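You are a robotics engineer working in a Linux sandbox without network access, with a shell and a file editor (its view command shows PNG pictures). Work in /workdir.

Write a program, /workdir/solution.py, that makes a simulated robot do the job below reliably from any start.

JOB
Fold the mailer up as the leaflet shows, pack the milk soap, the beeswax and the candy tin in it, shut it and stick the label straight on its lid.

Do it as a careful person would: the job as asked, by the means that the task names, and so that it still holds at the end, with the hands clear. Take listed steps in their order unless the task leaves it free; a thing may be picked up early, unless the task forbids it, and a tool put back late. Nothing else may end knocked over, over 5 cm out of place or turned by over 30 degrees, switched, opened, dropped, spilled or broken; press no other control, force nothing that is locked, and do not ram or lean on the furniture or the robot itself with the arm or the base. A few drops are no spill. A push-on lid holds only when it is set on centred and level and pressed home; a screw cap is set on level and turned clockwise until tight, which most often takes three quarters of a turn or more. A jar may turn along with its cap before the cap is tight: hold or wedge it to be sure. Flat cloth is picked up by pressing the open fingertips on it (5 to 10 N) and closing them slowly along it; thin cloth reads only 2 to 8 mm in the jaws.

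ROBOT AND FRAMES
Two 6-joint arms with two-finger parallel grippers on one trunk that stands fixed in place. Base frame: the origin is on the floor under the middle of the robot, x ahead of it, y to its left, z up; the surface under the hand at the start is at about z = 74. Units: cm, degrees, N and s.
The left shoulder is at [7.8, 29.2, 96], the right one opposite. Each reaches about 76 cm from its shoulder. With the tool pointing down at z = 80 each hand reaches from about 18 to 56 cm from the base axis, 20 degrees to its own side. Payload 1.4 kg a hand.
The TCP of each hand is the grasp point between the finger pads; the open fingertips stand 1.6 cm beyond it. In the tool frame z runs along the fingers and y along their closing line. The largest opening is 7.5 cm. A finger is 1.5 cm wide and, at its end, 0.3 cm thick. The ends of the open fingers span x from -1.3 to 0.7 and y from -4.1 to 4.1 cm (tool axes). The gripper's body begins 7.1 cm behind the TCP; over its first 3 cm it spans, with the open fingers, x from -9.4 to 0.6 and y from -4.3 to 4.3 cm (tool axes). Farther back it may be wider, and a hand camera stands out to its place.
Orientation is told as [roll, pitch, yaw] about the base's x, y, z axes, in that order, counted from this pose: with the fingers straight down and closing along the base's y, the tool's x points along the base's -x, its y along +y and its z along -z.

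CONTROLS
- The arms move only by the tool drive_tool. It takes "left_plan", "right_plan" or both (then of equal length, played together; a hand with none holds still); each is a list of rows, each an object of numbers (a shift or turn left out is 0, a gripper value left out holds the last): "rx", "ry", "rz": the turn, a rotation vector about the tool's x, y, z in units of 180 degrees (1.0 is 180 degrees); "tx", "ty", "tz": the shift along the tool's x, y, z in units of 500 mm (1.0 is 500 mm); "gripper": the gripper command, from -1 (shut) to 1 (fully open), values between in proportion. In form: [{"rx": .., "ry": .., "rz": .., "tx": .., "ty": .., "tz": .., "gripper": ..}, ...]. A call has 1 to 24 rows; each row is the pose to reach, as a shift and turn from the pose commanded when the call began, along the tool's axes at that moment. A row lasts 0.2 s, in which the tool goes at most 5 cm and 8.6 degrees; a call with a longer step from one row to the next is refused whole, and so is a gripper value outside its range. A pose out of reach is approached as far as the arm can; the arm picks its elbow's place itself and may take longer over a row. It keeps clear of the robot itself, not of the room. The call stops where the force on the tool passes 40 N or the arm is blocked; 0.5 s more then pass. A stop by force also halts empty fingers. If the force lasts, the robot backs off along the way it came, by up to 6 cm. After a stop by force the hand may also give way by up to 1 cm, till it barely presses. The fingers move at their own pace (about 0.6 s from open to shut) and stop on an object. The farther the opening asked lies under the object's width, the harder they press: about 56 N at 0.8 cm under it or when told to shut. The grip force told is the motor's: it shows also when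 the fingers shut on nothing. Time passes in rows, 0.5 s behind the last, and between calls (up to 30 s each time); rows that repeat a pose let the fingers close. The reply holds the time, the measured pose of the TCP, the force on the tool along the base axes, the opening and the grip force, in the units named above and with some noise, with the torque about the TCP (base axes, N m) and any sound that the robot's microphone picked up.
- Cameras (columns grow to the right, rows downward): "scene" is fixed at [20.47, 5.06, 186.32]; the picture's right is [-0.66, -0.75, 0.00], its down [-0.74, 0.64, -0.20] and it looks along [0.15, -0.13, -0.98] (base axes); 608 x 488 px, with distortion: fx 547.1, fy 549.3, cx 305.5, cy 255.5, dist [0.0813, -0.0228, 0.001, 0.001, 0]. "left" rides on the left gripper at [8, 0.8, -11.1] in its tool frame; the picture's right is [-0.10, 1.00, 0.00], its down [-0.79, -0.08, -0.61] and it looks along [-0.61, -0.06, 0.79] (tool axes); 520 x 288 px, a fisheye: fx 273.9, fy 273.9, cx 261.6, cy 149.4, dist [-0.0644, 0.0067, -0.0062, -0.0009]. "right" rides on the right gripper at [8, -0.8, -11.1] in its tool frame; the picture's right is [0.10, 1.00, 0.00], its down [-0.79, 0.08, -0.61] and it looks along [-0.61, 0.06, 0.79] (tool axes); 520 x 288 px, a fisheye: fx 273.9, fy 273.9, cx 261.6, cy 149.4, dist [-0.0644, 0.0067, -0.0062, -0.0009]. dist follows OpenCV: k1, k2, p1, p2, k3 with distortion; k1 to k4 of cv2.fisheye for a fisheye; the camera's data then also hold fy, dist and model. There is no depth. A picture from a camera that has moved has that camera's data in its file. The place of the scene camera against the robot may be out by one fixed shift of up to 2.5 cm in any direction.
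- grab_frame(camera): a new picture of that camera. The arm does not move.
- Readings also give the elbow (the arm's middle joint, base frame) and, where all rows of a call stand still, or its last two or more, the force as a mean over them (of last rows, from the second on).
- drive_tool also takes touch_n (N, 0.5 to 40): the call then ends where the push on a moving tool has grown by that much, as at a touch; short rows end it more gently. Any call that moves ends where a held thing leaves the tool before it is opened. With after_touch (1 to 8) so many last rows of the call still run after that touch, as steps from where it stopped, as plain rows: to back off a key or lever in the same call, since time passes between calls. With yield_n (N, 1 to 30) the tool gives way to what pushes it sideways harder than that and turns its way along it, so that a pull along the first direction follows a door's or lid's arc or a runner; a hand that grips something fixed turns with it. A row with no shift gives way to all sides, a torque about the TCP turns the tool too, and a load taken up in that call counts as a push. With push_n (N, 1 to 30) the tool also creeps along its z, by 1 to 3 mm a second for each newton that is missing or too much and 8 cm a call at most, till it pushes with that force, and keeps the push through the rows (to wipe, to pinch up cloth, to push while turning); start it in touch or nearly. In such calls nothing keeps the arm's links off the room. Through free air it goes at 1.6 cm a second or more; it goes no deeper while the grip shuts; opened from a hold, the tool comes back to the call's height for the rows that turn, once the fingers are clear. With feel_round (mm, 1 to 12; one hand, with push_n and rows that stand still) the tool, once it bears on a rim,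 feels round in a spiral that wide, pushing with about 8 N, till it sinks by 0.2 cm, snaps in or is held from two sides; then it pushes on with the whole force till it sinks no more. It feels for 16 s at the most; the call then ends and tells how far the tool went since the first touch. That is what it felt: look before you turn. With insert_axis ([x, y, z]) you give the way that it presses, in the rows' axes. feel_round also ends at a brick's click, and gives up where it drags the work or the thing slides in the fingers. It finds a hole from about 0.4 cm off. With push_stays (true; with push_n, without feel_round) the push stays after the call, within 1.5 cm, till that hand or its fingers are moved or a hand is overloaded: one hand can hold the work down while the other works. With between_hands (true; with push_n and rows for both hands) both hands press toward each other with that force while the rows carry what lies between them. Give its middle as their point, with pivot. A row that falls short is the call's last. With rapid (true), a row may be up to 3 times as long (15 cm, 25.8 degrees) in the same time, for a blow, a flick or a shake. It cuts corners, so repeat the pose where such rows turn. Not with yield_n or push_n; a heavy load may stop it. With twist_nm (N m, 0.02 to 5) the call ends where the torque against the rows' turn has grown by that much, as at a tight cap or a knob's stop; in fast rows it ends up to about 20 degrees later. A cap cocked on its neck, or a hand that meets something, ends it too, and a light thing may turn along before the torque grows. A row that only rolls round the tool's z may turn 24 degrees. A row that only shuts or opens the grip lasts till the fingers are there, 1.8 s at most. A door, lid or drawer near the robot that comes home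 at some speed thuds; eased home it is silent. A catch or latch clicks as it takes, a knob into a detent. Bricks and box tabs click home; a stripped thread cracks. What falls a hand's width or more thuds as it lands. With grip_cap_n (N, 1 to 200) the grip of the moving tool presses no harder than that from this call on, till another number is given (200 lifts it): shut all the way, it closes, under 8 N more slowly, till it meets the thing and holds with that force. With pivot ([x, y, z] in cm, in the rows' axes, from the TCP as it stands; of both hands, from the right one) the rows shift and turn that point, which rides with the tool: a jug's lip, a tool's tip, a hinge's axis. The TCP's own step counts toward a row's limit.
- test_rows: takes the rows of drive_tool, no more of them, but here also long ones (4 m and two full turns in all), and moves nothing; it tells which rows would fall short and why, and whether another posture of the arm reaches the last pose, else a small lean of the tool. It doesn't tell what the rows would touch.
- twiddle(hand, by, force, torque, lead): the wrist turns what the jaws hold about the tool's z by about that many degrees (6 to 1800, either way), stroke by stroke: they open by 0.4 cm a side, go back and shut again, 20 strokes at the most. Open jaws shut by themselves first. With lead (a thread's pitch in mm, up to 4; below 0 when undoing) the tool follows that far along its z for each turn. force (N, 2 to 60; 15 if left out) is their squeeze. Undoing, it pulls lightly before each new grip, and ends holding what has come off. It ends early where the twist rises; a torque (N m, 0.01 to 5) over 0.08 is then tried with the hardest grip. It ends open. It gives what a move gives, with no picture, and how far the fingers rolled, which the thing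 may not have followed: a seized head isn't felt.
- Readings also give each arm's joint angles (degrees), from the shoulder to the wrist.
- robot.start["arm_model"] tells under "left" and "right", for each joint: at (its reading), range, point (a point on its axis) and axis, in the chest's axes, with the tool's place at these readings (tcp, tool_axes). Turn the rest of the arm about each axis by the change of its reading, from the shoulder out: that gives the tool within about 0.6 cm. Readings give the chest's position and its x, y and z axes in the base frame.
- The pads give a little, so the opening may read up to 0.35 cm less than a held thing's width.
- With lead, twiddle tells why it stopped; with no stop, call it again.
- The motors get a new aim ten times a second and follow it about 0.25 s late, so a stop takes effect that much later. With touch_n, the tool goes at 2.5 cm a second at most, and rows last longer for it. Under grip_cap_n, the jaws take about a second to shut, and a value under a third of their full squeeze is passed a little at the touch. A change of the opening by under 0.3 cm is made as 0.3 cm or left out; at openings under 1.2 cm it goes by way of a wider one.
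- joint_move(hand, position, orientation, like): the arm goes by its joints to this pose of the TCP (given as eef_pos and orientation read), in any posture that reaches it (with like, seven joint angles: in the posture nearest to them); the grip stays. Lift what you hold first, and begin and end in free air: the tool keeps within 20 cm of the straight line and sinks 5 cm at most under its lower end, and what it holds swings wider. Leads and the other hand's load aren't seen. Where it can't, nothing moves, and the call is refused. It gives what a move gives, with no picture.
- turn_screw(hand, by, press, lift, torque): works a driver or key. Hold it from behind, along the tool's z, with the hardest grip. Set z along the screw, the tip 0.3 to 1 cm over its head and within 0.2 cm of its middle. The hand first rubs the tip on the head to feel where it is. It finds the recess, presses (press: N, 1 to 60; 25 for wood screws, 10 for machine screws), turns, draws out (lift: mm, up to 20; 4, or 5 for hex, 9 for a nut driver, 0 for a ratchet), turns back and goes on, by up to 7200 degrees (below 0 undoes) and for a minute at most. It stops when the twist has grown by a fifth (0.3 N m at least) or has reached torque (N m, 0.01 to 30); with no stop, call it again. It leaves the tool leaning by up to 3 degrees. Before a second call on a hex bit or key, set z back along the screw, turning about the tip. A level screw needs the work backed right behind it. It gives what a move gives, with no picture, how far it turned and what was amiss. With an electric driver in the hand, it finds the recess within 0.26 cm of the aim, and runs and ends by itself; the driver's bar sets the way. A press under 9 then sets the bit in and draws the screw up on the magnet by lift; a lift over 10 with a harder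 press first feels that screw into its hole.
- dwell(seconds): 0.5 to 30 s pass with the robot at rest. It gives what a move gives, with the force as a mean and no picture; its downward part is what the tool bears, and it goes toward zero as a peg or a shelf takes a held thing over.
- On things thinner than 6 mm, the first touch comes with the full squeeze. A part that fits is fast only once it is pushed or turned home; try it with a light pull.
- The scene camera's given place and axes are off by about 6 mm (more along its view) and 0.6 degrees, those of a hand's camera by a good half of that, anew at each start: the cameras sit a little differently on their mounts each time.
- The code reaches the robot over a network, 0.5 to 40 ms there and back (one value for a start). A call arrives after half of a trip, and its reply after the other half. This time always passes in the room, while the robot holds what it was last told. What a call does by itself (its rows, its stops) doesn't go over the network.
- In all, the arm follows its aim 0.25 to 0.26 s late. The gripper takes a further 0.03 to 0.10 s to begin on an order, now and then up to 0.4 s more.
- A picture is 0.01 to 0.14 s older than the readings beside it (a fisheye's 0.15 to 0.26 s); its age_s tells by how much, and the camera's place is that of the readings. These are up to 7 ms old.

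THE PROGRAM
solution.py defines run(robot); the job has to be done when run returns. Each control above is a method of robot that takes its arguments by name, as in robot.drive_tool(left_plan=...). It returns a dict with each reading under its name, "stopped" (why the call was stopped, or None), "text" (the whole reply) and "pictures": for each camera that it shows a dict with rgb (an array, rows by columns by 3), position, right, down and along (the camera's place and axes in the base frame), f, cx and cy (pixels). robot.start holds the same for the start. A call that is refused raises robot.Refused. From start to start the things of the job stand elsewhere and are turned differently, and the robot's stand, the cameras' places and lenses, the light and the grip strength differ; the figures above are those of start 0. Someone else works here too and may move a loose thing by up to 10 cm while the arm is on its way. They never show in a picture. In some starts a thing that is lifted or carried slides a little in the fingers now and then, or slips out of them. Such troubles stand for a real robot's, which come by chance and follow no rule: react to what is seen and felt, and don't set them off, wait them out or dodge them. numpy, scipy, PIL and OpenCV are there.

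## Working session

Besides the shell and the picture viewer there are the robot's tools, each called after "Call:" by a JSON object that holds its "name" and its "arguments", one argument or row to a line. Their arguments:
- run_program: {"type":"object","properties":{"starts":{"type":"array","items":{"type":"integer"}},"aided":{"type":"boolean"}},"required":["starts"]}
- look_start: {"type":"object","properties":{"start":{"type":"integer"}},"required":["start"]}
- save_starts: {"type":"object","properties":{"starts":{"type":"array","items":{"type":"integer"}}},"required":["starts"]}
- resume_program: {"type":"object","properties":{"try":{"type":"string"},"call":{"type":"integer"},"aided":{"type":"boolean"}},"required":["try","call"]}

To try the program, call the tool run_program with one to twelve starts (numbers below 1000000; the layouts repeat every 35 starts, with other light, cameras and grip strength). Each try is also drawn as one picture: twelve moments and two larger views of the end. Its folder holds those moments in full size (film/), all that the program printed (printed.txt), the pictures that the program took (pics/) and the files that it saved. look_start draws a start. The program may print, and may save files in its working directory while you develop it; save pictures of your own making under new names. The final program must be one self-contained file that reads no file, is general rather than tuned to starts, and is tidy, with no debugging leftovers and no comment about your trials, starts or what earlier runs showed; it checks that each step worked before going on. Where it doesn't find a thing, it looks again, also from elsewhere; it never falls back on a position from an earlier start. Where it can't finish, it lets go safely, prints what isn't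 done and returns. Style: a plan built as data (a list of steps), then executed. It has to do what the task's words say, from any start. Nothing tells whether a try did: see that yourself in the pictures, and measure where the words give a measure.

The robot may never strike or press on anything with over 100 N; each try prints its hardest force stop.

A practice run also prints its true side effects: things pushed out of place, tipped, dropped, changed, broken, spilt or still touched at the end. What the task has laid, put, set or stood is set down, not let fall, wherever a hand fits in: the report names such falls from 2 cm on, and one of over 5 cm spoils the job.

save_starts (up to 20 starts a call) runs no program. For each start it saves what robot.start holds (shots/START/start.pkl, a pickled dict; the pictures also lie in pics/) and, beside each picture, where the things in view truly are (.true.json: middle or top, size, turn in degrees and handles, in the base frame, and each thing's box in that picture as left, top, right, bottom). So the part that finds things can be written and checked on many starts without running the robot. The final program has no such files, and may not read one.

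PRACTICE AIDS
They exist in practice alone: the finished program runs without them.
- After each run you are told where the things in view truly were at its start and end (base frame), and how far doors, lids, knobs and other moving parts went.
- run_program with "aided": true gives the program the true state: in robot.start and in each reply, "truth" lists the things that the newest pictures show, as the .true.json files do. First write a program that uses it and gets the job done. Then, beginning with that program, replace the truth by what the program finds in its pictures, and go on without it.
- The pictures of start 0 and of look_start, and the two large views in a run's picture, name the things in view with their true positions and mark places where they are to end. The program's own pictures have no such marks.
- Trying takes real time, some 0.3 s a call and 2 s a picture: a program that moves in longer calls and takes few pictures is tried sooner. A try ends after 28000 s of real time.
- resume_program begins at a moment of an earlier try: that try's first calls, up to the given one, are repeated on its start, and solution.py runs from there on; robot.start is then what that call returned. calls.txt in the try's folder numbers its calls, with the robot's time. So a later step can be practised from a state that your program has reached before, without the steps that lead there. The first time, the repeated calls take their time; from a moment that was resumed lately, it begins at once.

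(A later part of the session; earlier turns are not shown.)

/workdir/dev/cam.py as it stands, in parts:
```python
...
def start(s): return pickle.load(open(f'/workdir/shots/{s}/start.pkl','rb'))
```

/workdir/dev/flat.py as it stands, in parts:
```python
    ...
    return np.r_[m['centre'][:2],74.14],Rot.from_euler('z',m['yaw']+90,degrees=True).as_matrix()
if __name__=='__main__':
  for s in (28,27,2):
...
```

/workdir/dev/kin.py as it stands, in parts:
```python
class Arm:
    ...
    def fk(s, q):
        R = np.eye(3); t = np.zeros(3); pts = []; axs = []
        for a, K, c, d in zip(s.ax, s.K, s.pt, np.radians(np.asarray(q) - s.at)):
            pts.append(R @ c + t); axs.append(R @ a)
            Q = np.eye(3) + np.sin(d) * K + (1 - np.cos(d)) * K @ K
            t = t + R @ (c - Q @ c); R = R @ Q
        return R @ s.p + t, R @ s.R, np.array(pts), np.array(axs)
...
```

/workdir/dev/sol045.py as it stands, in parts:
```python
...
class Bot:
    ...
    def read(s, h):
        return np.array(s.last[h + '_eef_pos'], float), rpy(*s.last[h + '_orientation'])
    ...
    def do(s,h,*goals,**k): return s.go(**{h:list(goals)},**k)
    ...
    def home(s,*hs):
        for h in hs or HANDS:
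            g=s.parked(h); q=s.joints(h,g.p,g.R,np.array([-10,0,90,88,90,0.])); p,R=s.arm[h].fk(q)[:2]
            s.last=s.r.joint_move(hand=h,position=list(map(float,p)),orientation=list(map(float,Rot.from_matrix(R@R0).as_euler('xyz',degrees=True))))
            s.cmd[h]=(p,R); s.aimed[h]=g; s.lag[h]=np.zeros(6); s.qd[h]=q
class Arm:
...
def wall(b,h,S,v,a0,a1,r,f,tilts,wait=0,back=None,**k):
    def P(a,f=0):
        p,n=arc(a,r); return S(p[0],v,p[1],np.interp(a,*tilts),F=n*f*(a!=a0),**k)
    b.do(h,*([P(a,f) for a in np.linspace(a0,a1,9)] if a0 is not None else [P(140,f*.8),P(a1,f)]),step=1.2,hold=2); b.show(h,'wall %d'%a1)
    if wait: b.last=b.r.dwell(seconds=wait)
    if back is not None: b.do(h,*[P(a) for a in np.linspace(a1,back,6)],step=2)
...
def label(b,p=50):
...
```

View /workdir/dev/v.jpg

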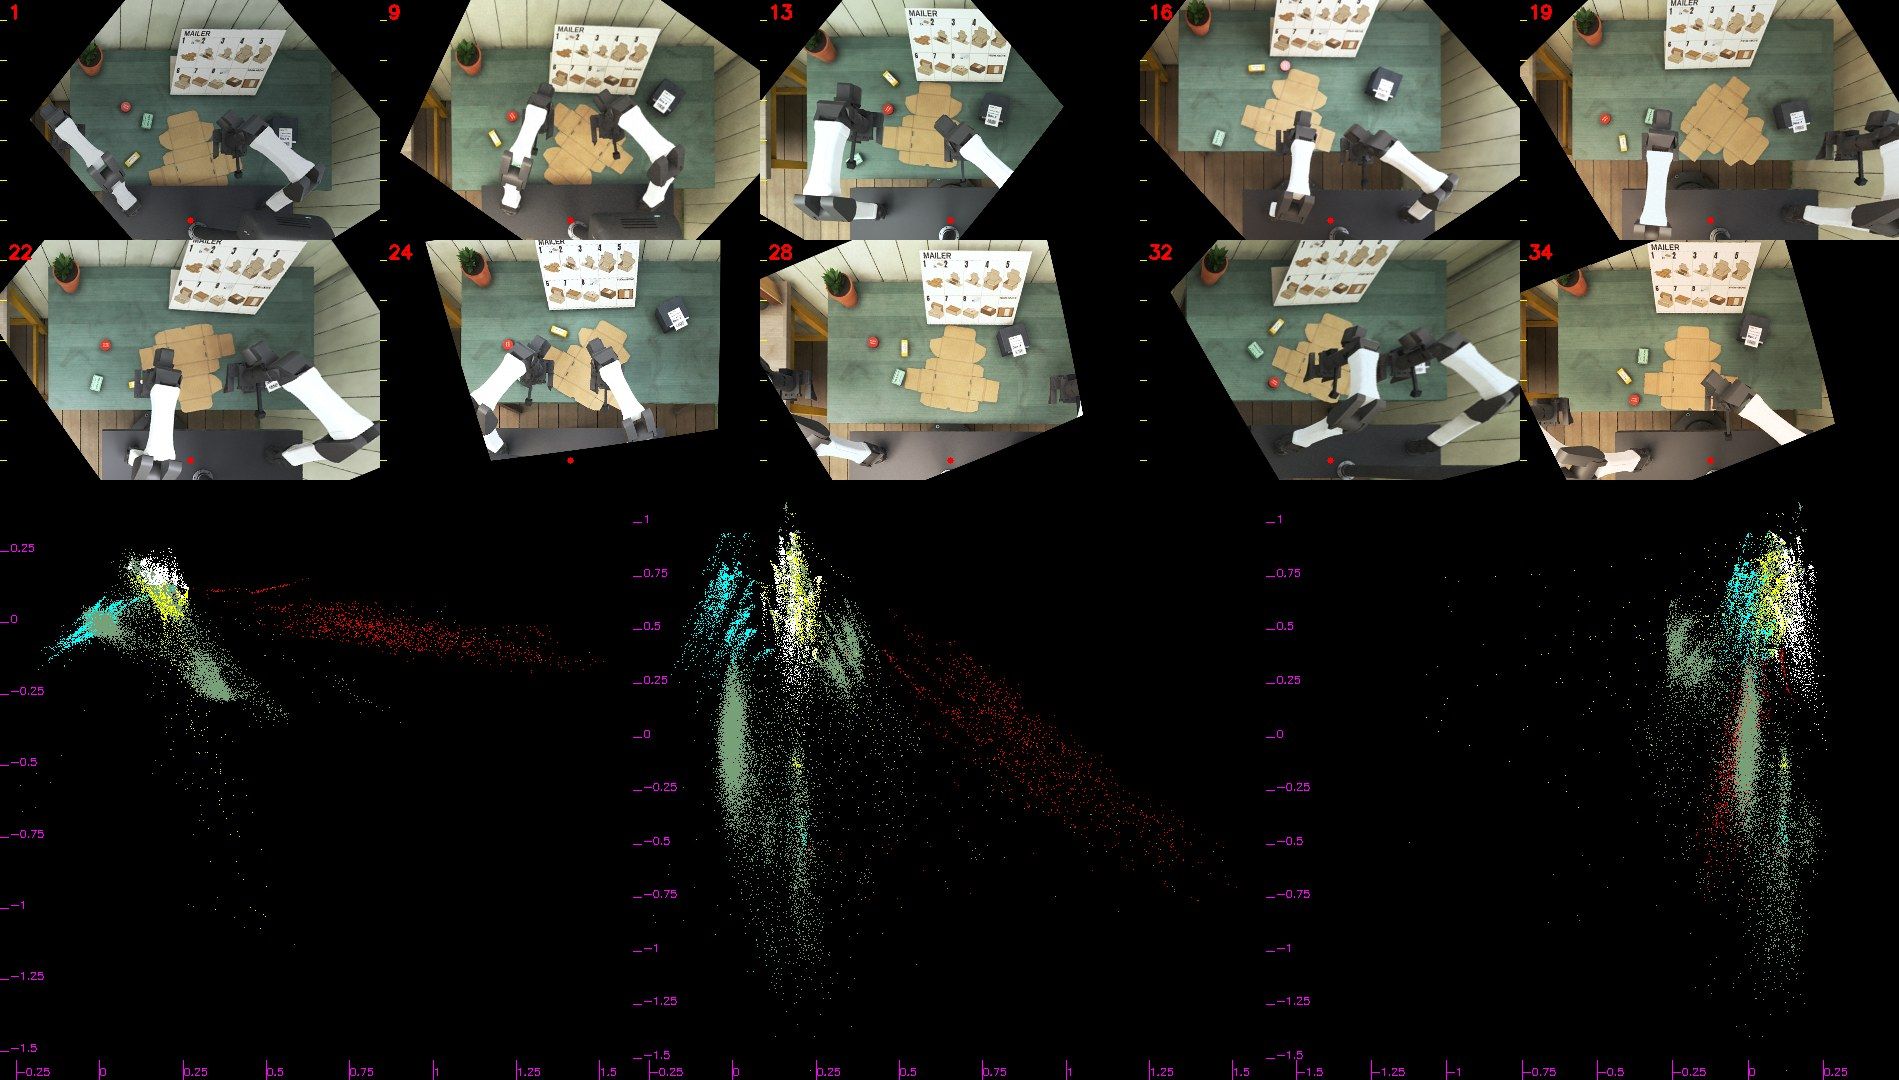

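```bash
mkdir -p /workdir/src /workdir/tools; cd /workdir
cat > src/10_base.py <<'E'
"""Fold a roll-end mailer, pack it, shut it and label it with two arms.

The job is the list PLAN at the end of this file. Each step has an action and a check. An action
builds a script (a list of moves, mostly in the mailer's frame), rehearses it against a model of
the arms and the room, and plays it. Units are cm, degrees and N. In the mailer's frame x points
from the front wall to the lid, y to the left and z up from the table.
"""
from collections import namedtuple
from itertools import product

import cv2
import numpy as np
from scipy import ndimage, sparse
from scipy.sparse.csgraph import dijkstra
from scipy.spatial.transform import Rotation

HANDS = ('left', 'right')
SIGN = {'left': 1, 'right': -1}
OTHER = {'left': 'right', 'right': 'left'}
TABLE = 74.0
X, Y, UP = np.eye(3)
ZERO = np.zeros(3)
LEVEL = np.diag([-1.0, 1.0, -1.0])


class Trouble(Exception):
    """Something did not go as planned: back off, look again and retry."""


# ---------------------------------------------------------------- geometry

def cos_sin(angle):
    return np.cos(np.radians(angle)), np.sin(np.radians(angle))


def heading(angle):
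    c, s = cos_sin(angle)
    return np.stack([c, s, 0 * c], -1)


def bearing(vector):
    return np.degrees(np.arctan2(vector[..., 1], vector[..., 0]))


def wrap(angle, period=360):
    return (angle + period / 2) % period - period / 2


def dot(a, b):
    return np.einsum('...i,...i->...', a, b)


def norm(vector):
    return np.sqrt(dot(vector, vector))


def unit(vector):
    vector = np.asarray(vector, float)
    return vector / (norm(vector)[..., None] + 1e-12)


def apply(matrix, vector):
    return np.einsum('...ij,...j->...i', matrix, vector)


def rot(vector):
    """Rotation matrices of rotation vectors."""
    vector = np.radians(vector)
    matrices = Rotation.from_rotvec(vector.reshape(-1, 3)).as_matrix()
    return matrices.reshape(*vector.shape, 3)


def turn_between(a, b):
    """The rotation vector, in the axes a, that takes them to the axes b."""
    return np.degrees(Rotation.from_matrix(np.swapaxes(a, -1, -2) @ b).as_rotvec())


def frame(site):
    """Axes and origin of a site (x, y, angle) on the table."""
    site = np.asarray(site, float)
    return rot(site[..., 2:] * UP), site * [1, 1, 0] + TABLE * UP


def at_site(site, points):
    axes, origin = frame(site)
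    return points @ np.swapaxes(axes, -1, -2) + origin[..., None, :]


def segment_distance(a, b):
    u, v = a[..., 1, :] - a[..., 0, :], b[..., 1, :] - b[..., 0, :]
    w = a[..., 0, :] - b[..., 0, :]
    uu, vv, uv, uw, vw = dot(u, u) + 1e-9, dot(v, v) + 1e-9, dot(u, v), dot(u, w), dot(v, w)
    s = np.clip((uv * vw - uw * vv) / (uu * vv - uv * uv + 1e-9), 0, 1)
    t = np.clip((uv * s + vw) / vv, 0, 1)
    s = np.clip((uv * t - uw) / uu, 0, 1)
    return norm(w + u * s[..., None] - v * t[..., None])


def fit(residual, prior, scale=np.inf, start=None, rounds=6):
    """Robust Gauss-Newton with a zero-mean prior; gives the solution and its information."""
    prior = np.asarray(prior, float)
    x = np.zeros(len(prior)) if start is None else np.array(start, float)
    for _ in range(rounds):
        r = residual(x)
        jacobian = np.stack([(residual(x + d) - r) / 1e-3 for d in 1e-3 * np.eye(len(x))], 1)
        weighted = jacobian.T / (1 + (r / scale) ** 2)
        information = weighted @ jacobian + np.diag(prior ** -2)
        x = x - np.linalg.solve(information, weighted @ r + x / prior ** 2)
    return x, information


def climb(score, x, steps, levels=4):
    """Pattern search for a maximum, halving the steps at each level."""
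    x, steps = np.array(x, float), np.diag(np.array(steps, float))
    best = score(x)
    for _ in range(levels):
        improved = True
        while improved:
            improved = False
            for step in np.r_[steps, -steps]:
                value = score(x + step)
                if value > best:
                    x, best, improved = x + step, value, True
        steps /= 2
    return x, best


E
cat > src/20_arm.py <<'E'
# ---------------------------------------------------------------- arms

# A contact point to reach with the tool's axes, the opening, the push to exert there and the
# point's offset from the middle of the fingertips. With a leading dimension it is a track.
Goal = namedtuple('Goal', 'point axes width force offset')
Posture = namedtuple('Posture', 'tip axes pivots spindles')

FINGERTIP = 1.6
WRIST_TO_TIP = np.array([4.45, 0, 16.63 + FINGERTIP])
SHOULDER_OFFSET, UPPER_ARM, FOREARM, FOREARM_KINK, WRIST = 2.0, 26.4, 25.22, 13.76, 7.4
JOINT_RANGE = np.array([[-148, -88, 2, -88, 2, -118], [173, 118, 175, 88, 178, 118]])
JOINT_STIFFNESS = np.array([80, 80, 80, 10, 10, 10])
JOINT_FRICTION = np.array([0.3, 0.6, 0.35, 0.3, 0.4, 0.35])

# Capsules (end, end, radius) round one finger and round the rest of the hand, in tool axes.
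FINGER_HULL = [([0, 0.1, -0.4], [0, 1.6, -7.6], 0.45), ([0, 0.1, -0.4], [-5.8, 0.8, -5.4], 0.45),
               ([-5.8, 0.8, -5.4], [-8.7, 1.2, -7.1], 0.6), ([-8.3, 1, -7.9], [0, 1, -7.9], 1.0)]
HAND_HULL = [([-4.45, 0, -12.1], [-4.45, 0, -15.6], 3.0),
             ([-8, -3.3, -10.1], [-8, 3.3, -10.1], 1.2), ([-1, -3.3, -10.1], [-1, 3.3, -10.1], 1.2),
             ([0, 0, -13.6], [8, 0.8, -14.1], 1.0), ([8.7, 0.8, -13.6], [8.7, 0.8, -13.5], 2.0),
             ([-4.45, 0, -18.2], [-4.45, 0, -17.2], 3.0)]
HULL_RADIUS = np.array([c[2] for c in 2 * FINGER_HULL + HAND_HULL] + [3.2, 2.8, 2.7])
FINGER_ENDS = np.array([c[:2] for c in FINGER_HULL])
TOOL_ENDS = np.r_[FINGER_ENDS, FINGER_ENDS * [1, -1, 1], [c[:2] for c in HAND_HULL]]
TOOL_SPREAD = np.r_[4 * [0.5], 4 * [-0.5], 6 * [0]][:, None, None] * Y
PAST_FINGERS = slice(8, None)


class Arm:
    """Kinematics of one arm. Its readings are off by `error`, which is found by calibration:
    six joint offsets, a shift and two tilts of the shoulder, and the camera's seat."""

    def __init__(self, hand):
        self.sign = SIGN[hand]
        self.shoulder = np.array([6.0, 30.0 * self.sign, 96.0])
        self.error = np.zeros(17)

    def nominal(self, q):
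        """The posture at the joint readings q as the robot itself reckons it."""
        q = np.moveaxis(np.asarray(q, float), -1, 0)
        out = heading(-self.sign * q[0])
        across = np.cross(UP, out)

        def link(angle):
            c, s = cos_sin(angle[..., None])
            return s * out + c * UP

        pitch = q[1] + q[2] + q[3]
        shoulder = self.shoulder + SHOULDER_OFFSET * out
        elbow = shoulder + UPPER_ARM * link(q[1])
        knuckle = elbow + FOREARM * link(q[1] + q[2] - FOREARM_KINK)
        wrist = knuckle + WRIST * link(pitch)
        hinge = link(pitch - 90)
        c, s = cos_sin(q[4][..., None] - 90)
        z = c * link(pitch) + self.sign * s * across
        c, s = cos_sin(self.sign * q[5][..., None])
        x = -c * hinge + s * np.cross(z, hinge)
        axes = np.stack([x, np.cross(z, x), z], -1)
        pivots = np.stack([self.shoulder + 0 * out, shoulder, elbow, knuckle, wrist, wrist], -2)
        spindles = np.stack([-self.sign * UP + 0 * out, across, across, across,
                             self.sign * hinge, -self.sign * z], -2)
        return Posture(wrist + axes @ WRIST_TO_TIP, axes, pivots, spindles)

    def nominal_joints(self, tip, axes):
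        """Joint readings for a pose, and by how much it lies within the arm's reach."""
        z = axes[..., 2]
        wrist = tip - axes @ WRIST_TO_TIP - self.shoulder
        out = heading(bearing(wrist))
        pitch = np.degrees(np.arctan2(dot(z, out), z[..., 2])) % 360
        yaw = np.degrees(np.arcsin(np.clip(self.sign * dot(z, np.cross(UP, out)), -1, 1)))
        c, s = cos_sin(pitch)
        hinge = s[..., None] * UP - c[..., None] * out
        roll = np.arctan2(dot(axes[..., 0], np.cross(z, hinge)), -dot(axes[..., 0], hinge))
        far, high = dot(wrist, out) - SHOULDER_OFFSET - WRIST * s, wrist[..., 2] - WRIST * c
        span = np.hypot(far, high)
        cosine = (span ** 2 - UPPER_ARM ** 2 - FOREARM ** 2) / (2 * UPPER_ARM * FOREARM)
        bend = np.arccos(np.clip(cosine, -1, 1))
        lift = np.degrees(np.arctan2(far, high) - np.arctan2(FOREARM * np.sin(bend),
                                                             UPPER_ARM + FOREARM * np.cos(bend)))
        elbow = np.degrees(bend) + FOREARM_KINK
        q = [-self.sign * bearing(wrist), lift, elbow, pitch - lift - elbow, yaw + 90,
             self.sign * np.degrees(roll)]
        return np.stack(q, -1), UPPER_ARM + FOREARM - span

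    def posture(self, q, error=None):
        """The true posture at the joint readings q."""
        error = self.error if error is None else error
        tip, axes, pivots, spindles = self.nominal(q + error[:6])
        tilt = rot(np.r_[error[9:11], 0])
        shift = self.shoulder + error[6:9] - tilt @ self.shoulder
        return Posture(tip @ tilt.T + shift, tilt @ axes, pivots @ tilt.T + shift,
                       spindles @ tilt.T)

    def joints(self, goal):
        """Joint readings at which the hand truly meets the goal, and the reach to spare."""
        tilt = rot(np.r_[self.error[9:11], 0])
        tip = goal.point - apply(goal.axes, goal.offset) - self.error[6:9] - self.shoulder
        q, reach = self.nominal_joints(tip @ tilt + self.shoulder, tilt.T @ goal.axes)
        return q - self.error[:6], reach

    def preload(self, q, goal):
        """How far beyond q the soft joints must be sent to exert the goal's force."""
        _, _, pivots, spindles = self.posture(q)
        levers = np.cross(spindles, goal.point[..., None, :] - pivots) / 100
        return np.degrees(dot(levers, goal.force[..., None, :]) / JOINT_STIFFNESS)

    def hull(self, posture, width):
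        """The ends of the capsules round the hand, wrist and forearm."""
        tip, axes, pivots, spindles = posture
        local = TOOL_ENDS + TOOL_SPREAD * np.asarray(width, float)[..., None, None, None]
        tool = np.einsum('...ij,...kej->...kei', axes, local * [1, self.sign, 1])
        elbow, knuckle, wrist = (pivots[..., k, :] for k in (2, 3, 4))
        across, hinge = spindles[..., 3, :], self.sign * spindles[..., 4, :]
        links = [(wrist + 2 * hinge, wrist + 7 * hinge),
                 (knuckle - 2.5 * across, knuckle + 2.5 * across), (elbow, knuckle)]
        links = np.stack([np.stack(ends, -2) for ends in links], -3)
        return np.concatenate([tool + tip[..., None, None, :], links], -3)


def hull_gap(a, b):
    distance = segment_distance(a[..., :, None, :, :], b[..., None, :, :, :])
    return (distance - HULL_RADIUS[:, None] - HULL_RADIUS).min((-1, -2))


def joint_slack(q):
    return np.minimum(q - JOINT_RANGE[0], JOINT_RANGE[1] - q).min(-1)


E
cat > tools/kintest.py <<'E'
import pickle,glob
exec(open('/workdir/src/10_base.py').read()); exec(open('/workdir/src/20_arm.py').read())
G={'np':np,'Rot':Rotation}; exec(open('/workdir/dev/kin.py').read(),G); exec(open('/workdir/dev/geo.py').read(),G); G['unit']=unit
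rng=np.random.default_rng(0); np.set_printoptions(precision=3,suppress=True)
for s in (0,5,28):
    st=pickle.load(open(f'/workdir/shots/{s}/start.pkl','rb'))
    for h in HANDS:
        A=G['Arm'](st['arm_model'][h]); B=Arm(h); q=rng.uniform([-60,0,30,-60,30,-110],[60,70,140,80,150,110],(200,6)); P=B.nominal(q); e=[];r=[];c=[]
        for i in range(200):
            p,R,pts,ax=A.fk(q[i]); e.append(p+R[:,2]*1.6-P.tip[i]); r.append(turn_between(R,P.axes[i])); c.append(abs(ax-P.spindles[i]).max())
        q2,_=B.nominal_joints(P.tip,P.axes); ok=abs(q2-q).max(1)<1e-6
        print(s,h,abs(np.array(e)).max(0),abs(np.array(r)).max(0),max(c).round(3),ok.mean(),end=' ')
        R=Rotation.from_euler('xyz',st[h+'_orientation'],degrees=True).as_matrix()@LEVEL; print(B.nominal_joints(np.array(st[h+'_eef_pos'])+R[:,2]*1.6,R)[0]-np.delete(st[h+'_joint angles'],2))
E
python3 tools/kintest.py; python3 - <<'E'
import pickle
st=pickle.load(open('/workdir/shots/5/start.pkl','rb')); print(list(st)); print({k:(v if k!='rgb' else v.shape) for k,v in st['pictures']['left'].items()})
E
grep -h ">>" /workdir/runs/03[0-9]*/printed.txt /workdir/runs/04*/printed.txt | cut -c1-260 | sort | uniq -c | sort -rn | head -12
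```

```text
0 left [0.059 0.055 0.056] [0.005 0.006 0.006] 0.0 0.99 [-0.052  0.121 -0.102  0.014  0.086  0.048]
0 right [0.062 0.061 0.054] [0.006 0.007 0.006] 0.0 1.0 [-0.102  0.137 -0.209  0.096  0.071 -0.1  ]
5 left [0.054 0.053 0.048] [0.005 0.007 0.003] 0.0 1.0 [-0.013  0.133 -0.161 -0.02  -0.032 -0.013]
5 right [0.056 0.054 0.048] [0.014 0.013 0.013] 0.0 1.0 [-0.084  0.141 -0.184  0.023  0.054 -0.085]
28 left [0.059 0.06  0.059] [0.011 0.012 0.01 ] 0.0 0.995 [ 0.02   0.072 -0.125  0.063 -0.049  0.119]
28 right [0.054 0.057 0.052] [0.009 0.011 0.015] 0.0 0.995 [ 0.012  0.15  -0.12  -0.022 -0.011  0.111]
['stopped', 'text', 'time', 'left_eef_pos', 'left_orientation', 'left_contact_force', 'left_torque', 'left_grip_width', 'left_gripper_force', 'left_joint angles', 'left_elbow', 'right_eef_pos', 'right_orientation', 'right_contact_force', 'right_torque', 'right_grip_width', 'right_gripper_force', 'right_joint angles', 'right_elbow', 'chest position', 'chest axes', 'pictures', 'arm_model']
{'position': array([ 25.44,  39.16, 106.55]), 'right': array([0.1061, 0.9943, 0.0036]), 'down': array([ 0.7866, -0.0861,  0.6115]), 'along': array([ 0.6084, -0.0621, -0.7913]), 'f': 273.9, 'cx': 261.6, 'cy': 149.4, 'fy': 273.9, 'dist': array([-0.0644,  0.0067, -0.0062, -0.0009]), 'model': 'fisheye', 'age_s': 0.186, 'rgb': (288, 520, 3)}
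      4   >> ['heard: click, click']
      2   >> ['stopped in row 4 (right hand): the held thing left the tool; the commanded pose is now the measured one']
      2   >> ['stopped in row 3 (right hand): the held thing left the tool; the commanded pose is now the measured one']
      1   >> ['the right forearm leant on something, up to 18 N', 'stopped in row 2 (right hand): the arm was blocked (forearm on something outside); the commanded pose is now the measured one']
      1   >> ['stopped in row 8 (right hand): the force on the tool passed its limit at 40 N (the readings are from after the stop); the commanded pose is now the measured one']
      1   >> ['stopped in row 5 (left hand): the held thing left the tool; the commanded pose is now the measured one']
      1   >> ['stopped in row 1 (right hand): the arm was blocked; the commanded pose is now the measured one']
```

```bash
cd /workdir; sed -i 's/e.append(p+R\[:,2\]\*1.6-P.tip\[i\])/e.append(R.T@(p+R[:,2]*1.6-P.tip[i]))/; s/abs(np.array(e)).max(0)/np.array(e).mean(0)/' tools/kintest.py; python3 tools/kintest.py | cut -c1-50; grep -h -i "short" runs/0*/printed.txt | cut -c1-330 | sort | uniq | head -5; head -c 600 runs/045_start28/calls.txt
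```

```text
0 left [-0.053 -0.001  0.004] [0.005 0.006 0.006] 
0 right [-0.05   0.001 -0.005] [0.006 0.007 0.006]
5 left [-0.047 -0.002  0.005] [0.005 0.007 0.003] 
5 right [-0.049 -0.002  0.003] [0.014 0.013 0.013]
28 left [-0.056  0.002  0.004] [0.011 0.012 0.01 ]
28 right [-0.047 -0.003  0.011] [0.009 0.011 0.015
  >> ["right hand out of reach, approached as far as the arm can: row 1 (row 1: the arm would meet the robot's body; short by 1.1 cm and 0.0 degrees)", 'stops so far: 7, the hardest at 66 N']
  >> ["right hand out of reach, approached as far as the arm can: row 1 (row 1: the arm would meet the robot's body; short by 1.2 cm and 1.0 degrees)", 'stops so far: 7, the hardest at 66 N']
  >> ["right hand out of reach, approached as far as the arm can: row 1 (row 1: the arm would meet the robot's body; short by 1.3 cm and 0.0 degrees)", 'stops so far: 7, the hardest at 66 N']
  >> ["right hand out of reach, approached as far as the arm can: row 1 (row 1: the arm would meet the robot's body; short by 1.4 cm and 0.0 degrees)", 'stops so far: 7, the hardest at 66 N']
  >> ["right hand out of reach, approached as far as the arm can: row 1 (row 1: the arm would meet the robot's body; short by 1.4 cm and 0.0 degrees)", 'stops so far: 8, the hardest at 66 N', 'stopped in row 2 (left hand): the force on the tool passed its limit at 44 N (the readings are from after the stop); the commanded pose i
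1 1.4 s drive_tool
2 1.4 s grab_frame
3 4.3 s drive_tool
4 6.6 s drive_tool
5 12.0 s drive_tool
6 13.5 s drive_tool
7 14.4 s drive_tool
8 16.0 s joint_move
9 17.3 s joint_move
10 17.3 s grab_frame
11 21.4 s drive_tool
12 23.6 s drive_tool
13 25.7 s drive_tool
14 26.8 s drive_tool
15 30.8 s drive_tool
16 33.1 s drive_tool
17 34.2 s drive_tool
18 36.1 s drive_tool
19 37.5 s drive_tool
20 39.8 s drive_tool
21 42.9 s drive_tool
22 45.0 s drive_tool
23 46.5 s drive_tool
24 48.9 s drive_tool
25 52.9 s drive_tool
26 54.6 s drive_tool
27 57.0 s drive_tool
28 57.9 s drive_tool
29 59.0 s drive_tool
30 6
```

```bash
cd /workdir; sed -i 's/WRIST_TO_TIP = np.array(\[4.45, 0/WRIST_TO_TIP = np.array([4.4, 0/' src/20_arm.py
cat > src/30_mailer.py <<'E'
# ---------------------------------------------------------------- the things

CARD = 0.28
WALL_X, WALL_Y, EAR_Y, LID_HINGE, TUCK_HINGE, WING_Y = 5.65, 9.33, 9.0, 12.13, 23.12, 8.2
LID_TOP = 6.6
Panel = namedtuple('Panel', 'parent hinge axis outline')
Item = namedtuple('Item', 'length width height place')

# `place` is where along the mailer's y the item is set down and where it is then nudged to.
ITEMS = {'milk soap': Item(7.2, 4.6, 2.0, (-3.2, -4.8)),
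         'candy tin': Item(4.9, 4.9, 1.8, (3.1, 4.7)),
         'beeswax': Item(7.8, 3.0, 1.7, (0.0, 0.0))}
LABEL_SIZE = (9.0, 6.0)
FEEDER_SIZE, FEEDER_BEHIND_LABEL = np.array([12.0, 12.0, 7.5]), 3.8


def cut_panels():
    """The panels of the flat blank, each hinged on its parent."""
    def mirrored(half):
        return half + [(x, -y) for x, y in half[::-1]]

    base = mirrored([(WALL_X, WALL_Y), (-WALL_X, WALL_Y)])
    panels = {
        'base': Panel(None, (0, 0), (0, 0), base),
        'front': Panel('base', (-WALL_X, 0), (0, 1), mirrored(
            [(-WALL_X, 9.1), (-12.1, 9.1), (-12.1, 1.1), (-11.2, 0.5)])),
        'back': Panel('base', (WALL_X, 0), (0, -1), mirrored([(LID_HINGE, 9.1), (WALL_X, 9.1)])),
        'lid': Panel('back', (LID_HINGE, 0), (0, -1), mirrored(
            [(TUCK_HINGE, WING_Y), (LID_HINGE, 8.3)])),
        'tuck': Panel('lid', (TUCK_HINGE, 0), (0, -1), mirrored(
            [(29, 5.8), (28.85, 6.55), (28.45, 7.2), (27.8, 7.6), (27, 7.75), (TUCK_HINGE, 7.75)]))}
    ear = [(5.95, EAR_Y), (11.8, EAR_Y), (11.8, 11.9), (10.45, 14.3), (6.3, 14.3), (5.95, 13.95)]
    wing = [(12.45, WING_Y), (22.4, WING_Y), (20.5, 13.85), (17.2, 13.85), (15.6, 13),
            (14.2, 11.75), (13, 10.1)]
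    inner = [(5.35, 16.52), (5.15, 22.8), (4.15, 22.8), (4.1, 23.05), (1.9, 23.05), (1.85, 22.8)]
    for side, s in SIGN.items():
        def across(half):
            return half + [(-x, y) for x, y in half[::-1]]

        for name, parent, outline in (
                ('front ear', 'front', [(-x, y) for x, y in ear]), ('back ear', 'back', ear),
                ('outer', 'base', across([(5.75, WALL_Y), (5.75, 15.83)])),
                ('top', side + ' outer', across([(5.35, 15.83), (5.35, 16.52)])),
                ('inner', side + ' top', across(inner)), ('wing', 'lid', wing)):
            panels[f'{side} {name}'] = Panel(parent, (0, s * outline[0][1]), (s, 0),
                                             [(x, s * y) for x, y in outline])
    return panels


PANELS = cut_panels()
HINGES = np.array([(*panel.hinge, 0) for panel in PANELS.values()], float)
HINGE_AXES = np.array([(*panel.axis, 0) for panel in PANELS.values()], float)


def fold_panels(angles):
    """Each panel's turn and shift from the flat blank when the creases stand at these angles."""
    turns = rot(HINGE_AXES * [[angles.get(name, 0.0)] for name in PANELS])
    placed = {None: (np.eye(3), UP * CARD / 2)}
    for (name, panel), turn, hinge in zip(PANELS.items(), turns, HINGES):
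        axes, shift = placed[panel.parent]
        placed[name] = axes @ turn, shift + axes @ (hinge - turn @ hinge)
    return placed


def on_panel(name, angles, x, y, z=0.0):
    axes, shift = fold_panels(angles)[name]
    return axes @ [x, y, z] + shift


def trace_outline(outline, spacing):
    """Points along a closed outline, with its direction there and whether they are corners."""
    corners = np.c_[outline, np.zeros(len(outline))]
    points, tangents, starts = [], [], []
    for a, b in zip(corners, np.roll(corners, -1, 0)):
        count = max(1, round(norm(b - a) / spacing))
        points += list(np.linspace(a, b, count, endpoint=False))
        tangents += count * [unit(b - a)]
        starts += [True] + (count - 1) * [False]
    return np.array(points), np.array(tangents), np.array(starts)


def surface_points(angles, spacing=2.0):
    """Points along the rims and across the faces of the mailer."""
    placed, points = fold_panels(angles), []
    for name, panel in PANELS.items():
        rim = trace_outline(panel.outline, spacing)[0]
        face = np.r_[rim, (rim[::2] + rim.mean(0)) / 2, [rim.mean(0)]]
        points.append(face @ placed[name][0].T + placed[name][1])
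    return np.concatenate(points)


def side_folded(side):
    return {f'{side} {name}': 90 for name in ('front ear', 'back ear', 'outer', 'top', 'inner')}


# The creases' angles at each stage of the leaflet.
FLAT = {}
WALLS_UP = {'front': 85, 'back': 83}
RIGHT_ROLLED = {'front': 90, 'back': 88, **side_folded('right')}
OPEN_BOX = {**RIGHT_ROLLED, 'back': 90, **side_folded('left')}
SHUT_BOX = {**OPEN_BOX, 'lid': 90, 'tuck': 90, 'left wing': 90, 'right wing': 90}


E
cat > src/40_scripts.py <<'E'
# ---------------------------------------------------------------- scripts

# The entries of a script:
Move = namedtuple('Move', 'goals step turn hold options')   # straight through the hands' goals
Travel = namedtuple('Travel', 'hand goal')                  # by a free path; no goal: to rest
Scoop = namedtuple('Scoop', 'hand ahead bite roll undo')    # repeated till the edge is caught
Wait = namedtuple('Wait', 'seconds')
Folded = namedtuple('Folded', 'angles')                     # where the creases should now stand
Look = namedtuple('Look', 'cameras')                        # find the mailer anew
Holding = namedtuple('Holding', 'hand least most')          # the opening must lie in this range


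def both(goals, step=4.0, turn=6.5, hold=0, **options):
    return Move(goals, step, turn, hold, options)


def move(hand, *goals, **how):
    return both({hand: list(goals)}, **how)


def shifted(goal, shift):
    return goal._replace(point=goal.point + shift)


def pushing(goal, force):
    return goal._replace(force=np.array(force, float))


def placed_goal(site, goal):
    """A goal given in the frame of a site, in the room's frame."""
    axes, origin = frame(site)
    return goal._replace(point=apply(axes, goal.point) + origin, axes=axes @ goal.axes,
                         force=apply(axes, goal.force))


def pointing(point, along, camera_side, width=0.0, force=ZERO):
    z = unit(along)
    x = unit(camera_side - dot(camera_side, z)[..., None] * z)
    axes = np.stack([x, np.cross(z, x), z], -1)
    return Goal(np.array(point, float), axes, width, np.array(force, float), ZERO)


def leaning(point, toward, tilt, width=0.0, force=ZERO):
    """Fingers down and tilted so that they point toward a bearing, the camera trailing."""
    c, s = cos_sin(np.asarray(tilt, float)[..., None])
    return pointing(point, s * heading(toward) - c * UP, -heading(toward), width, force)


def stance(origin, ahead, near):
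    """Goals for a hand that works along `ahead` (u), with its camera on the `near` side (v).
    `tilt` lays the hand back against u and `lean` toward v; `finger` picks the leading (1) or
    trailing (-1) pad as the contact and `corner` a point along its end."""
    origin, basis = np.array([*origin, 0.0]), np.c_[ahead, near, UP]
    handedness = round(np.linalg.det(basis))
    upright = np.array([[0, 1, 0], [1, 0, 0], [0, 0, -1.0]])

    def goal(u, v, z, tilt=0, lean=0, yaw=0, spin=0, width=0.0, force=ZERO, finger=0, corner=0):
        axes = rot(yaw * UP) @ rot(-tilt * Y) @ rot(-lean * X) @ rot(spin * UP) @ upright
        return Goal(origin + basis @ [u, v, z], basis @ axes * [1, handedness, 1], width,
                    basis @ force, np.array([corner, finger * width / 2 * handedness, 0]))
    return goal


def side_stance(hand, y=WALL_Y):
    return stance((0, SIGN[hand] * y), -SIGN[hand] * Y, -X)


def press(hand, goal, force, height):
    """Come down on a point from a height and bear on it."""
    return [move(hand, shifted(goal, UP * height), shifted(goal, UP)),
            move(hand, goal, pushing(goal, force), step=0.4)]


def scoop(hand, at, length, v):
    """Get a finger under a flat panel whose edge lies at u = -length: its pad lifts the edge by
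    friction, and the hand then rolls back about a corner of the pad till the edge slides up it."""
    def pad(u, z, force=ZERO, pose=(7, 0, 8)):
        return at(u - length, v - 0.7, z, *pose, width=3.8, force=force, finger=-1, corner=-0.7)

    down, push = (0, 0, -4), (5, 0, 0.3)
    bite = [move(hand, pad(-1.2, 3), pad(-1.2, 1.2)),
            move(hand, pad(-1.2, 0), pad(-1.2, 0, down), pad(0.1, 0, down), pad(0.1, 0, (5, 0, -4)),
                 pad(0.1, 0, push), pad(0.2, 1.3, push), step=0.4)]
    roll = move(hand, pad(0.2, 1.3, push, (38, 23, -2)), turn=5)
    ahead = pad(1, 0).point - pad(0, 0).point
    return [Travel(hand, pad(-1.2, 4)), Scoop(hand, ahead, bite, roll, move(hand, pad(-2, 3))),
            move(hand, at(1.5 - length, v, 1.2, 48, 10, width=3.8, finger=-1), step=0.6)]


def arc(at, v, radius, tilts, **pose):
    """Goals behind a wall that is hinged at u = 0 and stands at some angle."""
    def goal(angle, push=0.0):
        c, s = cos_sin(angle)
        return at(-radius * c - 0.45 * s, v, radius * s - 0.45 * c + CARD / 2,
                  np.interp(angle, *tilts), force=(push * s, 0, push * c), **pose)
    return goal


def swing(hand, behind, start, end, push):
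    angles = np.linspace(start, end, 9)[1:]
    return move(hand, behind(start), *[behind(a, push) for a in angles], step=1.2, hold=2)


def ease_off(hand, behind, start, end):
    return move(hand, *[behind(a) for a in np.linspace(start, end, 6)], step=2)


def crease(hand, behind, start):
    """Fold a wall far over and hold it there, so that it springs back to about upright."""
    return [swing(hand, behind, start, 131, 5.5),
            move(hand, behind(140, 10.5), behind(148, 13), step=1.2, hold=2), Wait(6),
            ease_off(hand, behind, 148, 75)]


# For the front and back walls the mailer lies across the robot, its lid to the left.
AT_FRONT, AT_BACK = stance((-WALL_X, 0), X, Y), stance((WALL_X, 0), -X, Y)
FROM_FRONT, FROM_BACK = stance((0, 0), X, Y), stance((0, 0), -X, Y)


def lift_front_wall():
    far = FROM_BACK(-10, 3, CARD, 30, spin=90, width=7.5)
    near = FROM_BACK(-1, 3, CARD, 35, spin=90, width=7.5)
    behind = arc(AT_FRONT, 3, 4.9, ([0, 60], [48, 42]), width=3.8, finger=-1)
    return [Travel('left', shifted(far, 4 * UP)), *press('left', far, (-2, 0, -16), 4),
            *scoop('right', AT_FRONT, 6.45, 3),
            move('left', far, shifted(far, 2 * UP), step=1), *press('left', near, (-2, 0, -22), 2),
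            swing('right', behind, 15, 58, 5), ease_off('right', behind, 58, 20),
            move('right', *[AT_FRONT(u, 3, z, 48, width=3.8, finger=-1)
                            for u, z in ((-9, 2), (-10, 6))]),
            move('left', near, shifted(near, 5 * UP)), Folded({'front': 25})]


def hold_base():
    goal = FROM_FRONT(-2.5, 0, CARD, 54)
    return [Travel('right', shifted(goal, 6 * UP)), *press('right', goal, (1, 0, -22), 6)]


def lift_back_wall():
    """Raise the back wall by the far end of the lid till a finger fits behind it."""
    def under_tuck(angle, push=0.0):
        sag = min(1, angle / 20)
        x, _, z = on_panel('tuck', {'back': angle, 'lid': 14 * sag, 'tuck': 4 * sag}, 26.3, 0, -0.4)
        c, s = cos_sin(angle + 16)
        return AT_BACK(WALL_X - x, 0, z, np.interp(angle, [0, 100], [48, 25]), width=4.5,
                       finger=-1, force=(push * s, 0, push * c))

    return [*scoop('left', AT_BACK, 23.35, 0),
            move('left', *[under_tuck(a, 1.3) for a in np.linspace(5, 110, 12)], step=2.5, hold=2),
            move('left', *[under_tuck(a) for a in np.linspace(95, 48, 4)],
                 AT_BACK(-20, 0, 21, 40, width=4.5, finger=-1), AT_BACK(-22, 0, 12, 60)),
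            Folded({'back': 50})]


def fold_back_wall():
    behind = arc(AT_BACK, 0, 5.3, ([40, 90, 135, 160], [62, 50, 25, 15]))
    return [Travel('left', AT_BACK(-15, 0, 7, 62)), move('left', AT_BACK(-12, 0, 6, 62)),
            *crease('left', behind, 32),
            move('left', AT_BACK(-9, 0, 6, 45), AT_BACK(-16, 0, 12, 35)), Folded({'back': 83}),
            move('right', *[FROM_FRONT(u, 0, z, 54) for u, z in
                            ((-2.5, 0.3), (-2.5, 1), (-6, 6), (-14, 7))], step=2.5)]


def fold_front_wall():
    inside = FROM_BACK(-2, 0, CARD, 1)
    behind = arc(AT_FRONT, 0, 5.2, ([30, 130], [55, 48]))
    return [Travel('left', FROM_BACK(3, 0, 9, 3)), move('left', FROM_BACK(3, 0, 3, 3)),
            *press('left', inside, (-2, 0, -20), 2),
            Travel('right', AT_FRONT(-9, 0, 4, 55)), move('right', AT_FRONT(-8, 0, 1, 55)),
            *crease('right', behind, 12), move('right', AT_FRONT(-10, 0, 9, 45)),
            Folded({'front': 85}), move('left', inside, shifted(inside, 2 * UP),
                                        FROM_BACK(1, 0, 10, 3))]


# From here on the mailer faces the robot, and one hand holds it by the front wall.
def wall_grip(hand, z=3.8, width=0.0):
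    return stance((-WALL_X, 0), X, SIGN[hand] * Y)(0, 4, z, 0, 28, width=width)


def take_wall(hand):
    return [Travel(hand, wall_grip(hand, 10, 4)), move(hand, wall_grip(hand, width=4)),
            move(hand, wall_grip(hand), hold=3, grip_cap_n=200), Holding(hand, 0.08, 0.8)]


def bear_on_wall(hand):
    return [move(hand, wall_grip(hand), pushing(wall_grip(hand), -18 * UP), step=0.5)]


def leave_wall(hand):
    return [move(hand, wall_grip(hand)), move(hand, wall_grip(hand, width=3), hold=2),
            move(hand, wall_grip(hand, 10, 3))]


def fold_ears(hand):
    at, script = side_stance(hand, EAR_Y), []
    for k, name, poses in ((-1, 'back', ([50, 50, 38], [0, 18, 36], [0, -8, -18])),
                           (1, 'front', ([50, 50, 48], [0, 0, 10], [0, 0, 0]))):
        def behind(angle, push=0.0, radius=4.2):
            c, s = cos_sin(angle)
            normal = np.array([s, -k * c, 0])
            point = np.array([-radius * c, k * (5.75 - radius * s), 3.3]) - 0.6 * normal
            return at(*point, *[np.interp(angle, [0, 90, 155], p) for p in poses],
                      force=push * normal)

        script += [Travel(hand, at(-11, k * 11, 4, 48)), move(hand, behind(-62)),
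                   move(hand, *[behind(a, 2.5) for a in np.linspace(-45, 155, 12)],
                        step=1.5, hold=12),
                   move(hand, behind(120), behind(75), behind(65, radius=7), step=2.5),
                   Folded({f'{hand} {name} ear': 85})]
    return script


def right_back_wall(hand):
    """Folding the ears knocks the back wall outward; push it upright again."""
    at = side_stance(hand, EAR_Y)
    return [Folded({'back': 68}), Travel(hand, at(-6, -14.5, 7, 50)),
            move(hand, at(2, -14.5, 7, 50)),
            move(hand, at(2, -8, 5.5, 52), at(2, -6, 5.5, 52, force=(0, 2.5, 0)), step=1.5, hold=3),
            move(hand, at(2, -8.5, 5.5, 52), at(-8, -9, 7, 52)), Folded({'back': 87})]


def lift_side_wall(hand):
    at = side_stance(hand)
    behind = arc(at, 1, 10.5, ([0, 100], [48, 30]), lean=22, width=4.5, finger=-1)
    return [*scoop(hand, at, 13.47, 1.5), swing(hand, behind, 8, 100, 1.8),
            ease_off(hand, behind, 100, 35),
            move(hand, at(-13, 1, 8, 45, 22, width=4.5, finger=-1),
                 at(-17, 1, 7, 58, 22, width=3)), Folded({hand + ' outer': 45})]


def roll_side_wall(hand):
    """The leading finger rolls the inner wall over while the trailing one backs the outer wall."""
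    at = side_stance(hand)
    behind = arc(at, 1, 10.5, ([0, 100], [58, 58]), lean=22, width=3, finger=1)
    script = [Travel(hand, at(-16, 1, 6.5, 58, 22, width=3)),
              move(hand, at(-12, 1, 4, 58, 22, width=3, finger=1)),
              swing(hand, behind, 25, 90, 1.8)]
    for angle, tilt, width in ((25, 58, 7.4), (45, 54, 7.4), (70, 46, 7.4), (90, 38, 7.4),
                               (115, 28, 6.2), (135, 18, 4.8), (155, 8, 3.2), (180, 0, 0)):
        c, s = cos_sin(angle)
        push = 3 * min(1, (180 - angle) / 60)
        goal = at(0.3 + 4.6 * s - 0.2 * c if width else 0.35, 1, 6.6 + 4.6 * c, tilt, 26,
                  width=width, finger=1, force=(push * c, 0, -push * s))
        script.append(move(hand, goal, step=1.2, hold=2))
    return script + [move(hand, goal._replace(width=3), hold=2),
                     move(hand, at(0.35, 4, 10, 0, 26, width=3)), Folded(side_folded(hand))]


def click_side_wall(hand):
    top = side_stance(hand)(0.35, 0.5, 6.9, 0, 8, spin=90)
    return [Travel(hand, shifted(top, 3 * UP)), *press(hand, top, -14 * UP, 3),
            move(hand, pushing(top, -24 * UP), hold=3), move(hand, top, shifted(top, 3 * UP))]


def item_grip(y, z, width=0.0, x=0.35, lean=30):
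    """An item held over the open box, its length along the mailer's x."""
    return leaning([x, y, z], 0, lean, width)


def put_in(hand, item, lean):
    y, nudged = item.place

    def at(y, z, width=0.0, x=0.35):
        return item_grip(y, z, width, x, lean)

    script = [move(hand, at(y, 9.6, x=-1), at(y, 8), step=3), move(hand, at(y, 3), step=1.5),
              Holding(hand, item.width - 0.7, item.width + 0.5),
              move(hand, at(y, 1.05), step=0.6, hold=2),
              move(hand, at(y, 1, item.width + 0.7), hold=3),
              move(hand, at(y, 3.3, item.width + 0.7), step=1.2)]
    end = at(y, 9.5, item.width + 0.7, -1)
    if nudged != y:
        side, half = np.sign(y), item.width / 2
        beside, touching = y - side * (half + 1.5), nudged - side * (half + 0.35)
        end = at(beside, 9.5, x=-1)
        script += [move(hand, at(y, 3.4), at(beside, 3.4), hold=1),
                   move(hand, at(beside, 1.1), at(touching, 1.1), at(beside, 1.3), step=0.7)]
    return script + [move(hand, end)]


def wing_grip(hand, wing, lid, width=0.0, out=0.0, reach=3.9):
    axes, shift = fold_panels({'back': 89, 'lid': lid + 1, hand + ' wing': wing})[hand + ' wing']
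    c, s = cos_sin(35)
    along = np.array([-c, -SIGN[hand] * s, 0])
    point = np.array([LID_HINGE + 6.3, SIGN[hand] * (WING_Y + reach), 0]) - out * along
    return pointing(axes @ point + shift, axes @ along, axes @ [-s, SIGN[hand] * c, 0], width)


def fold_wings():
    """Pinch both wings, twist them in and lower the lid by them till they are inside the walls."""
    def wings(*poses, **how):
        return both({hand: [wing_grip(hand, *pose) for pose in poses] for hand in HANDS}, **how)

    return [*[Travel(hand, wing_grip(hand, 0, -4, 3.5, reach=9.5)) for hand in HANDS],
            wings((0, -4, 3.5), step=1.2), wings((0, -4), hold=3, grip_cap_n=200),
            *[Holding(hand, 0.08, 0.8) for hand in HANDS],
            wings((15, -4), (30, -4), (45, -2), turn=5, hold=1),
            wings((60, 1), (75, 5), (88, 10), (97, 16), turn=5, hold=1),
            wings((97, 24), (96, 30), turn=5, hold=1), wings((94, 36), (92, 42), turn=5, hold=1),
            Folded({'lid': 39, 'left wing': 90, 'right wing': 90})]


def leave_wing(hand):
    return [move(hand, wing_grip(hand, 92, 42, 1.4), hold=2),
            move(hand, wing_grip(hand, 92, 42, 1.4, 4.5), step=1.5)]


def straddle(lid, tuck, radius, push=0.0, lean=10, tilt=25, above=0.0, y=0.0, width=None):
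    """The right hand astride the lid's front crease, its nearer pad on the tuck flap."""
    angles = {'back': 90, 'lid': lid, 'tuck': tuck}
    point = on_panel('tuck', angles, TUCK_HINGE + radius, y, -CARD / 2 - above)
    if width is None and tuck <= 52:
        width = 6.0
    elif width is None:
        normal = np.array([np.cos(np.radians(lid)), 0, np.sin(np.radians(lid))])
        depth = normal @ (on_panel('lid', angles, 20, 0, -CARD / 2) - point)
        width = float(np.clip(depth / np.cos(np.radians(lid - lean)), 0, 7.5))
    c, s = cos_sin(lid + tuck)
    axes = rot(-lean * Y) @ rot(tilt * X) @ np.array([[0, -1, 0], [-1, 0, 0], [0, 0, -1.0]])
    return Goal(point, axes, width, -push * np.array([c, 0, s]), Y * width / 2)


def lid_stop(x, y, z, push=0.0, toward=35, pitch=27):
    """The left fingertip on the left wall, where it bars the wing and holds the box down."""
    c, s = cos_sin(pitch)
    return pointing([x, y, z], c * heading(-toward) - s * UP, heading(-90 - toward), 0.0,
                    -push * UP)


def fold_tuck():
    """The right hand keeps the lid down while the left one becomes its stop, then folds the flap."""
    def hover(above, y):
        return straddle(42, 0, 5, tilt=45, above=above, y=y, width=2)

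    def folding(lid, tuck, radius, push):
        return straddle(lid, tuck, radius, push, np.interp(tuck, [80, 124], [10, 20]),
                        np.interp(tuck, [0, 60], [40, 25]))

    script = [*leave_wing('right'),
              move('right', shifted(wing_grip('right', 92, 42, 1.4, 4.5), -8 * Y),
                   hover(2, -12), hover(2, -2)), move('right', hover(0.5, -2), step=1),
              *leave_wing('left'), move('left', lid_stop(-6, 12.5, 9.5, toward=40)),
              move('left', lid_stop(-5.6, 9, 8.2), lid_stop(-4.3, 7.2, 7.5),
                   lid_stop(-3.5, 6.9, 6.4), lid_stop(-3.5, 6.9, 6.4, 12), step=0.6),
              move('right', folding(42, 0, 5.1, 1), folding(46, 8, 5.1, 3.5), step=0.7, hold=1)]
    return script + [move('right', folding(46, *stage), step=0.7, hold=1) for stage in (
        (22, 5.1, 5.5), (36, 5.1, 6), (50, 5, 6.5), (65, 4.9, 6.5), (80, 4.7, 6), (95, 4.5, 5),
        (112, 4.2, 4))]


def shut_lid():
    """With flap and lid between the fingers, lower the flap into the box and press the lid home."""
    def lowering(lid, tuck, push):
        goal = straddle(lid, tuck, 4, lean=max(20, lid + tuck / 2 - 92))
        return pushing(goal, -push * UP)

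    def on_lid(lid, width, lean, push):
        point = on_panel('lid', {'back': 90, 'lid': lid}, LID_HINGE + 8.2, 0, -CARD / 2)
        return Goal(point, straddle(lid, 0, 0, lean=lean).axes, width, -push * UP, -Y * width / 2)

    lowered = [(50, 122), (55, 122), (60, 120), (64, 118)]
    pressed = [(65, 5.1, 18, 3), (68, 6, 8, 3.5), (74, 7.4, 0, 4), (82, 7.4, 0, 5), (90, 7.4, 0, 6),
               (90, 7.4, 0, 14)]
    return [move('right', lowering(46, 122, 2), hold=1),
            move('left', lid_stop(-3.6, 6.9, 6.4), lid_stop(-4.6, 7.6, 7.3),
                 lid_stop(-5.4, 9.8, 8.2), lid_stop(-4, 16, 10, 0, 30, 35), step=1),
            *[move('right', lowering(*stage, 3.5), step=0.6, hold=1) for stage in lowered],
            *[move('right', on_lid(*stage), step=0.6, hold=2) for stage in pressed],
            move('right', on_lid(90, 7.4, 0, 0), shifted(on_lid(90, 7.4, 0, 0), 4 * UP)),
            Folded(SHUT_BOX)]


def label_grip(x, z, pitch, camera_side, width=0.0, back=0.0):
    """Fingers above and below the near end of a label that lies along x."""
    c, s = cos_sin(pitch)
    along = c * X - s * UP
    return pointing(np.array([x, 0, z]) - back * along, along, camera_side * Y, width)


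def peel_label(pitch, camera_side, pull):
    """In the frame of the label on its feeder."""
    def grip(x=0.0, z=0.0, width=0.0, back=0.0):
        return label_grip(x - 3, FEEDER_SIZE[2] + z, pitch, camera_side, width, back)

    return [Travel('right', grip(0, 2, 3, 6)),
            move('right', grip(0, 0, 3, 3), grip(width=3), step=1, hold=1),
            move('right', grip(), hold=4, grip_cap_n=200),
            move('right', grip(-0.5, 0.5), grip(-1.5, 1), grip(-1.5 - 0.3 * pull, 2.5),
                 grip(-1.5 - pull, 5), grip(-1.5 - pull, 9), step=1)]


def dab(x, y, z=0.0, width=0.0):
    return leaning([x, y, LID_TOP + z], -90, 36, width)


def lay_label(pitch, camera_side):
    """Set the label's far end on the lid, lay it down, hold it there and slide the fingers off."""
    def grip(x, z, width=0.0):
        return label_grip(x, LID_TOP + z, pitch, camera_side, width)

    c, s = cos_sin(pitch + 7)
    x, z = 4.3 - 7.7 * c, 7.7 * s
    upward = np.array([np.sin(np.radians(pitch)), 0, np.cos(np.radians(pitch))])
    opened = shifted(grip(-2.9, 1, 1.3), 0.6 * upward)
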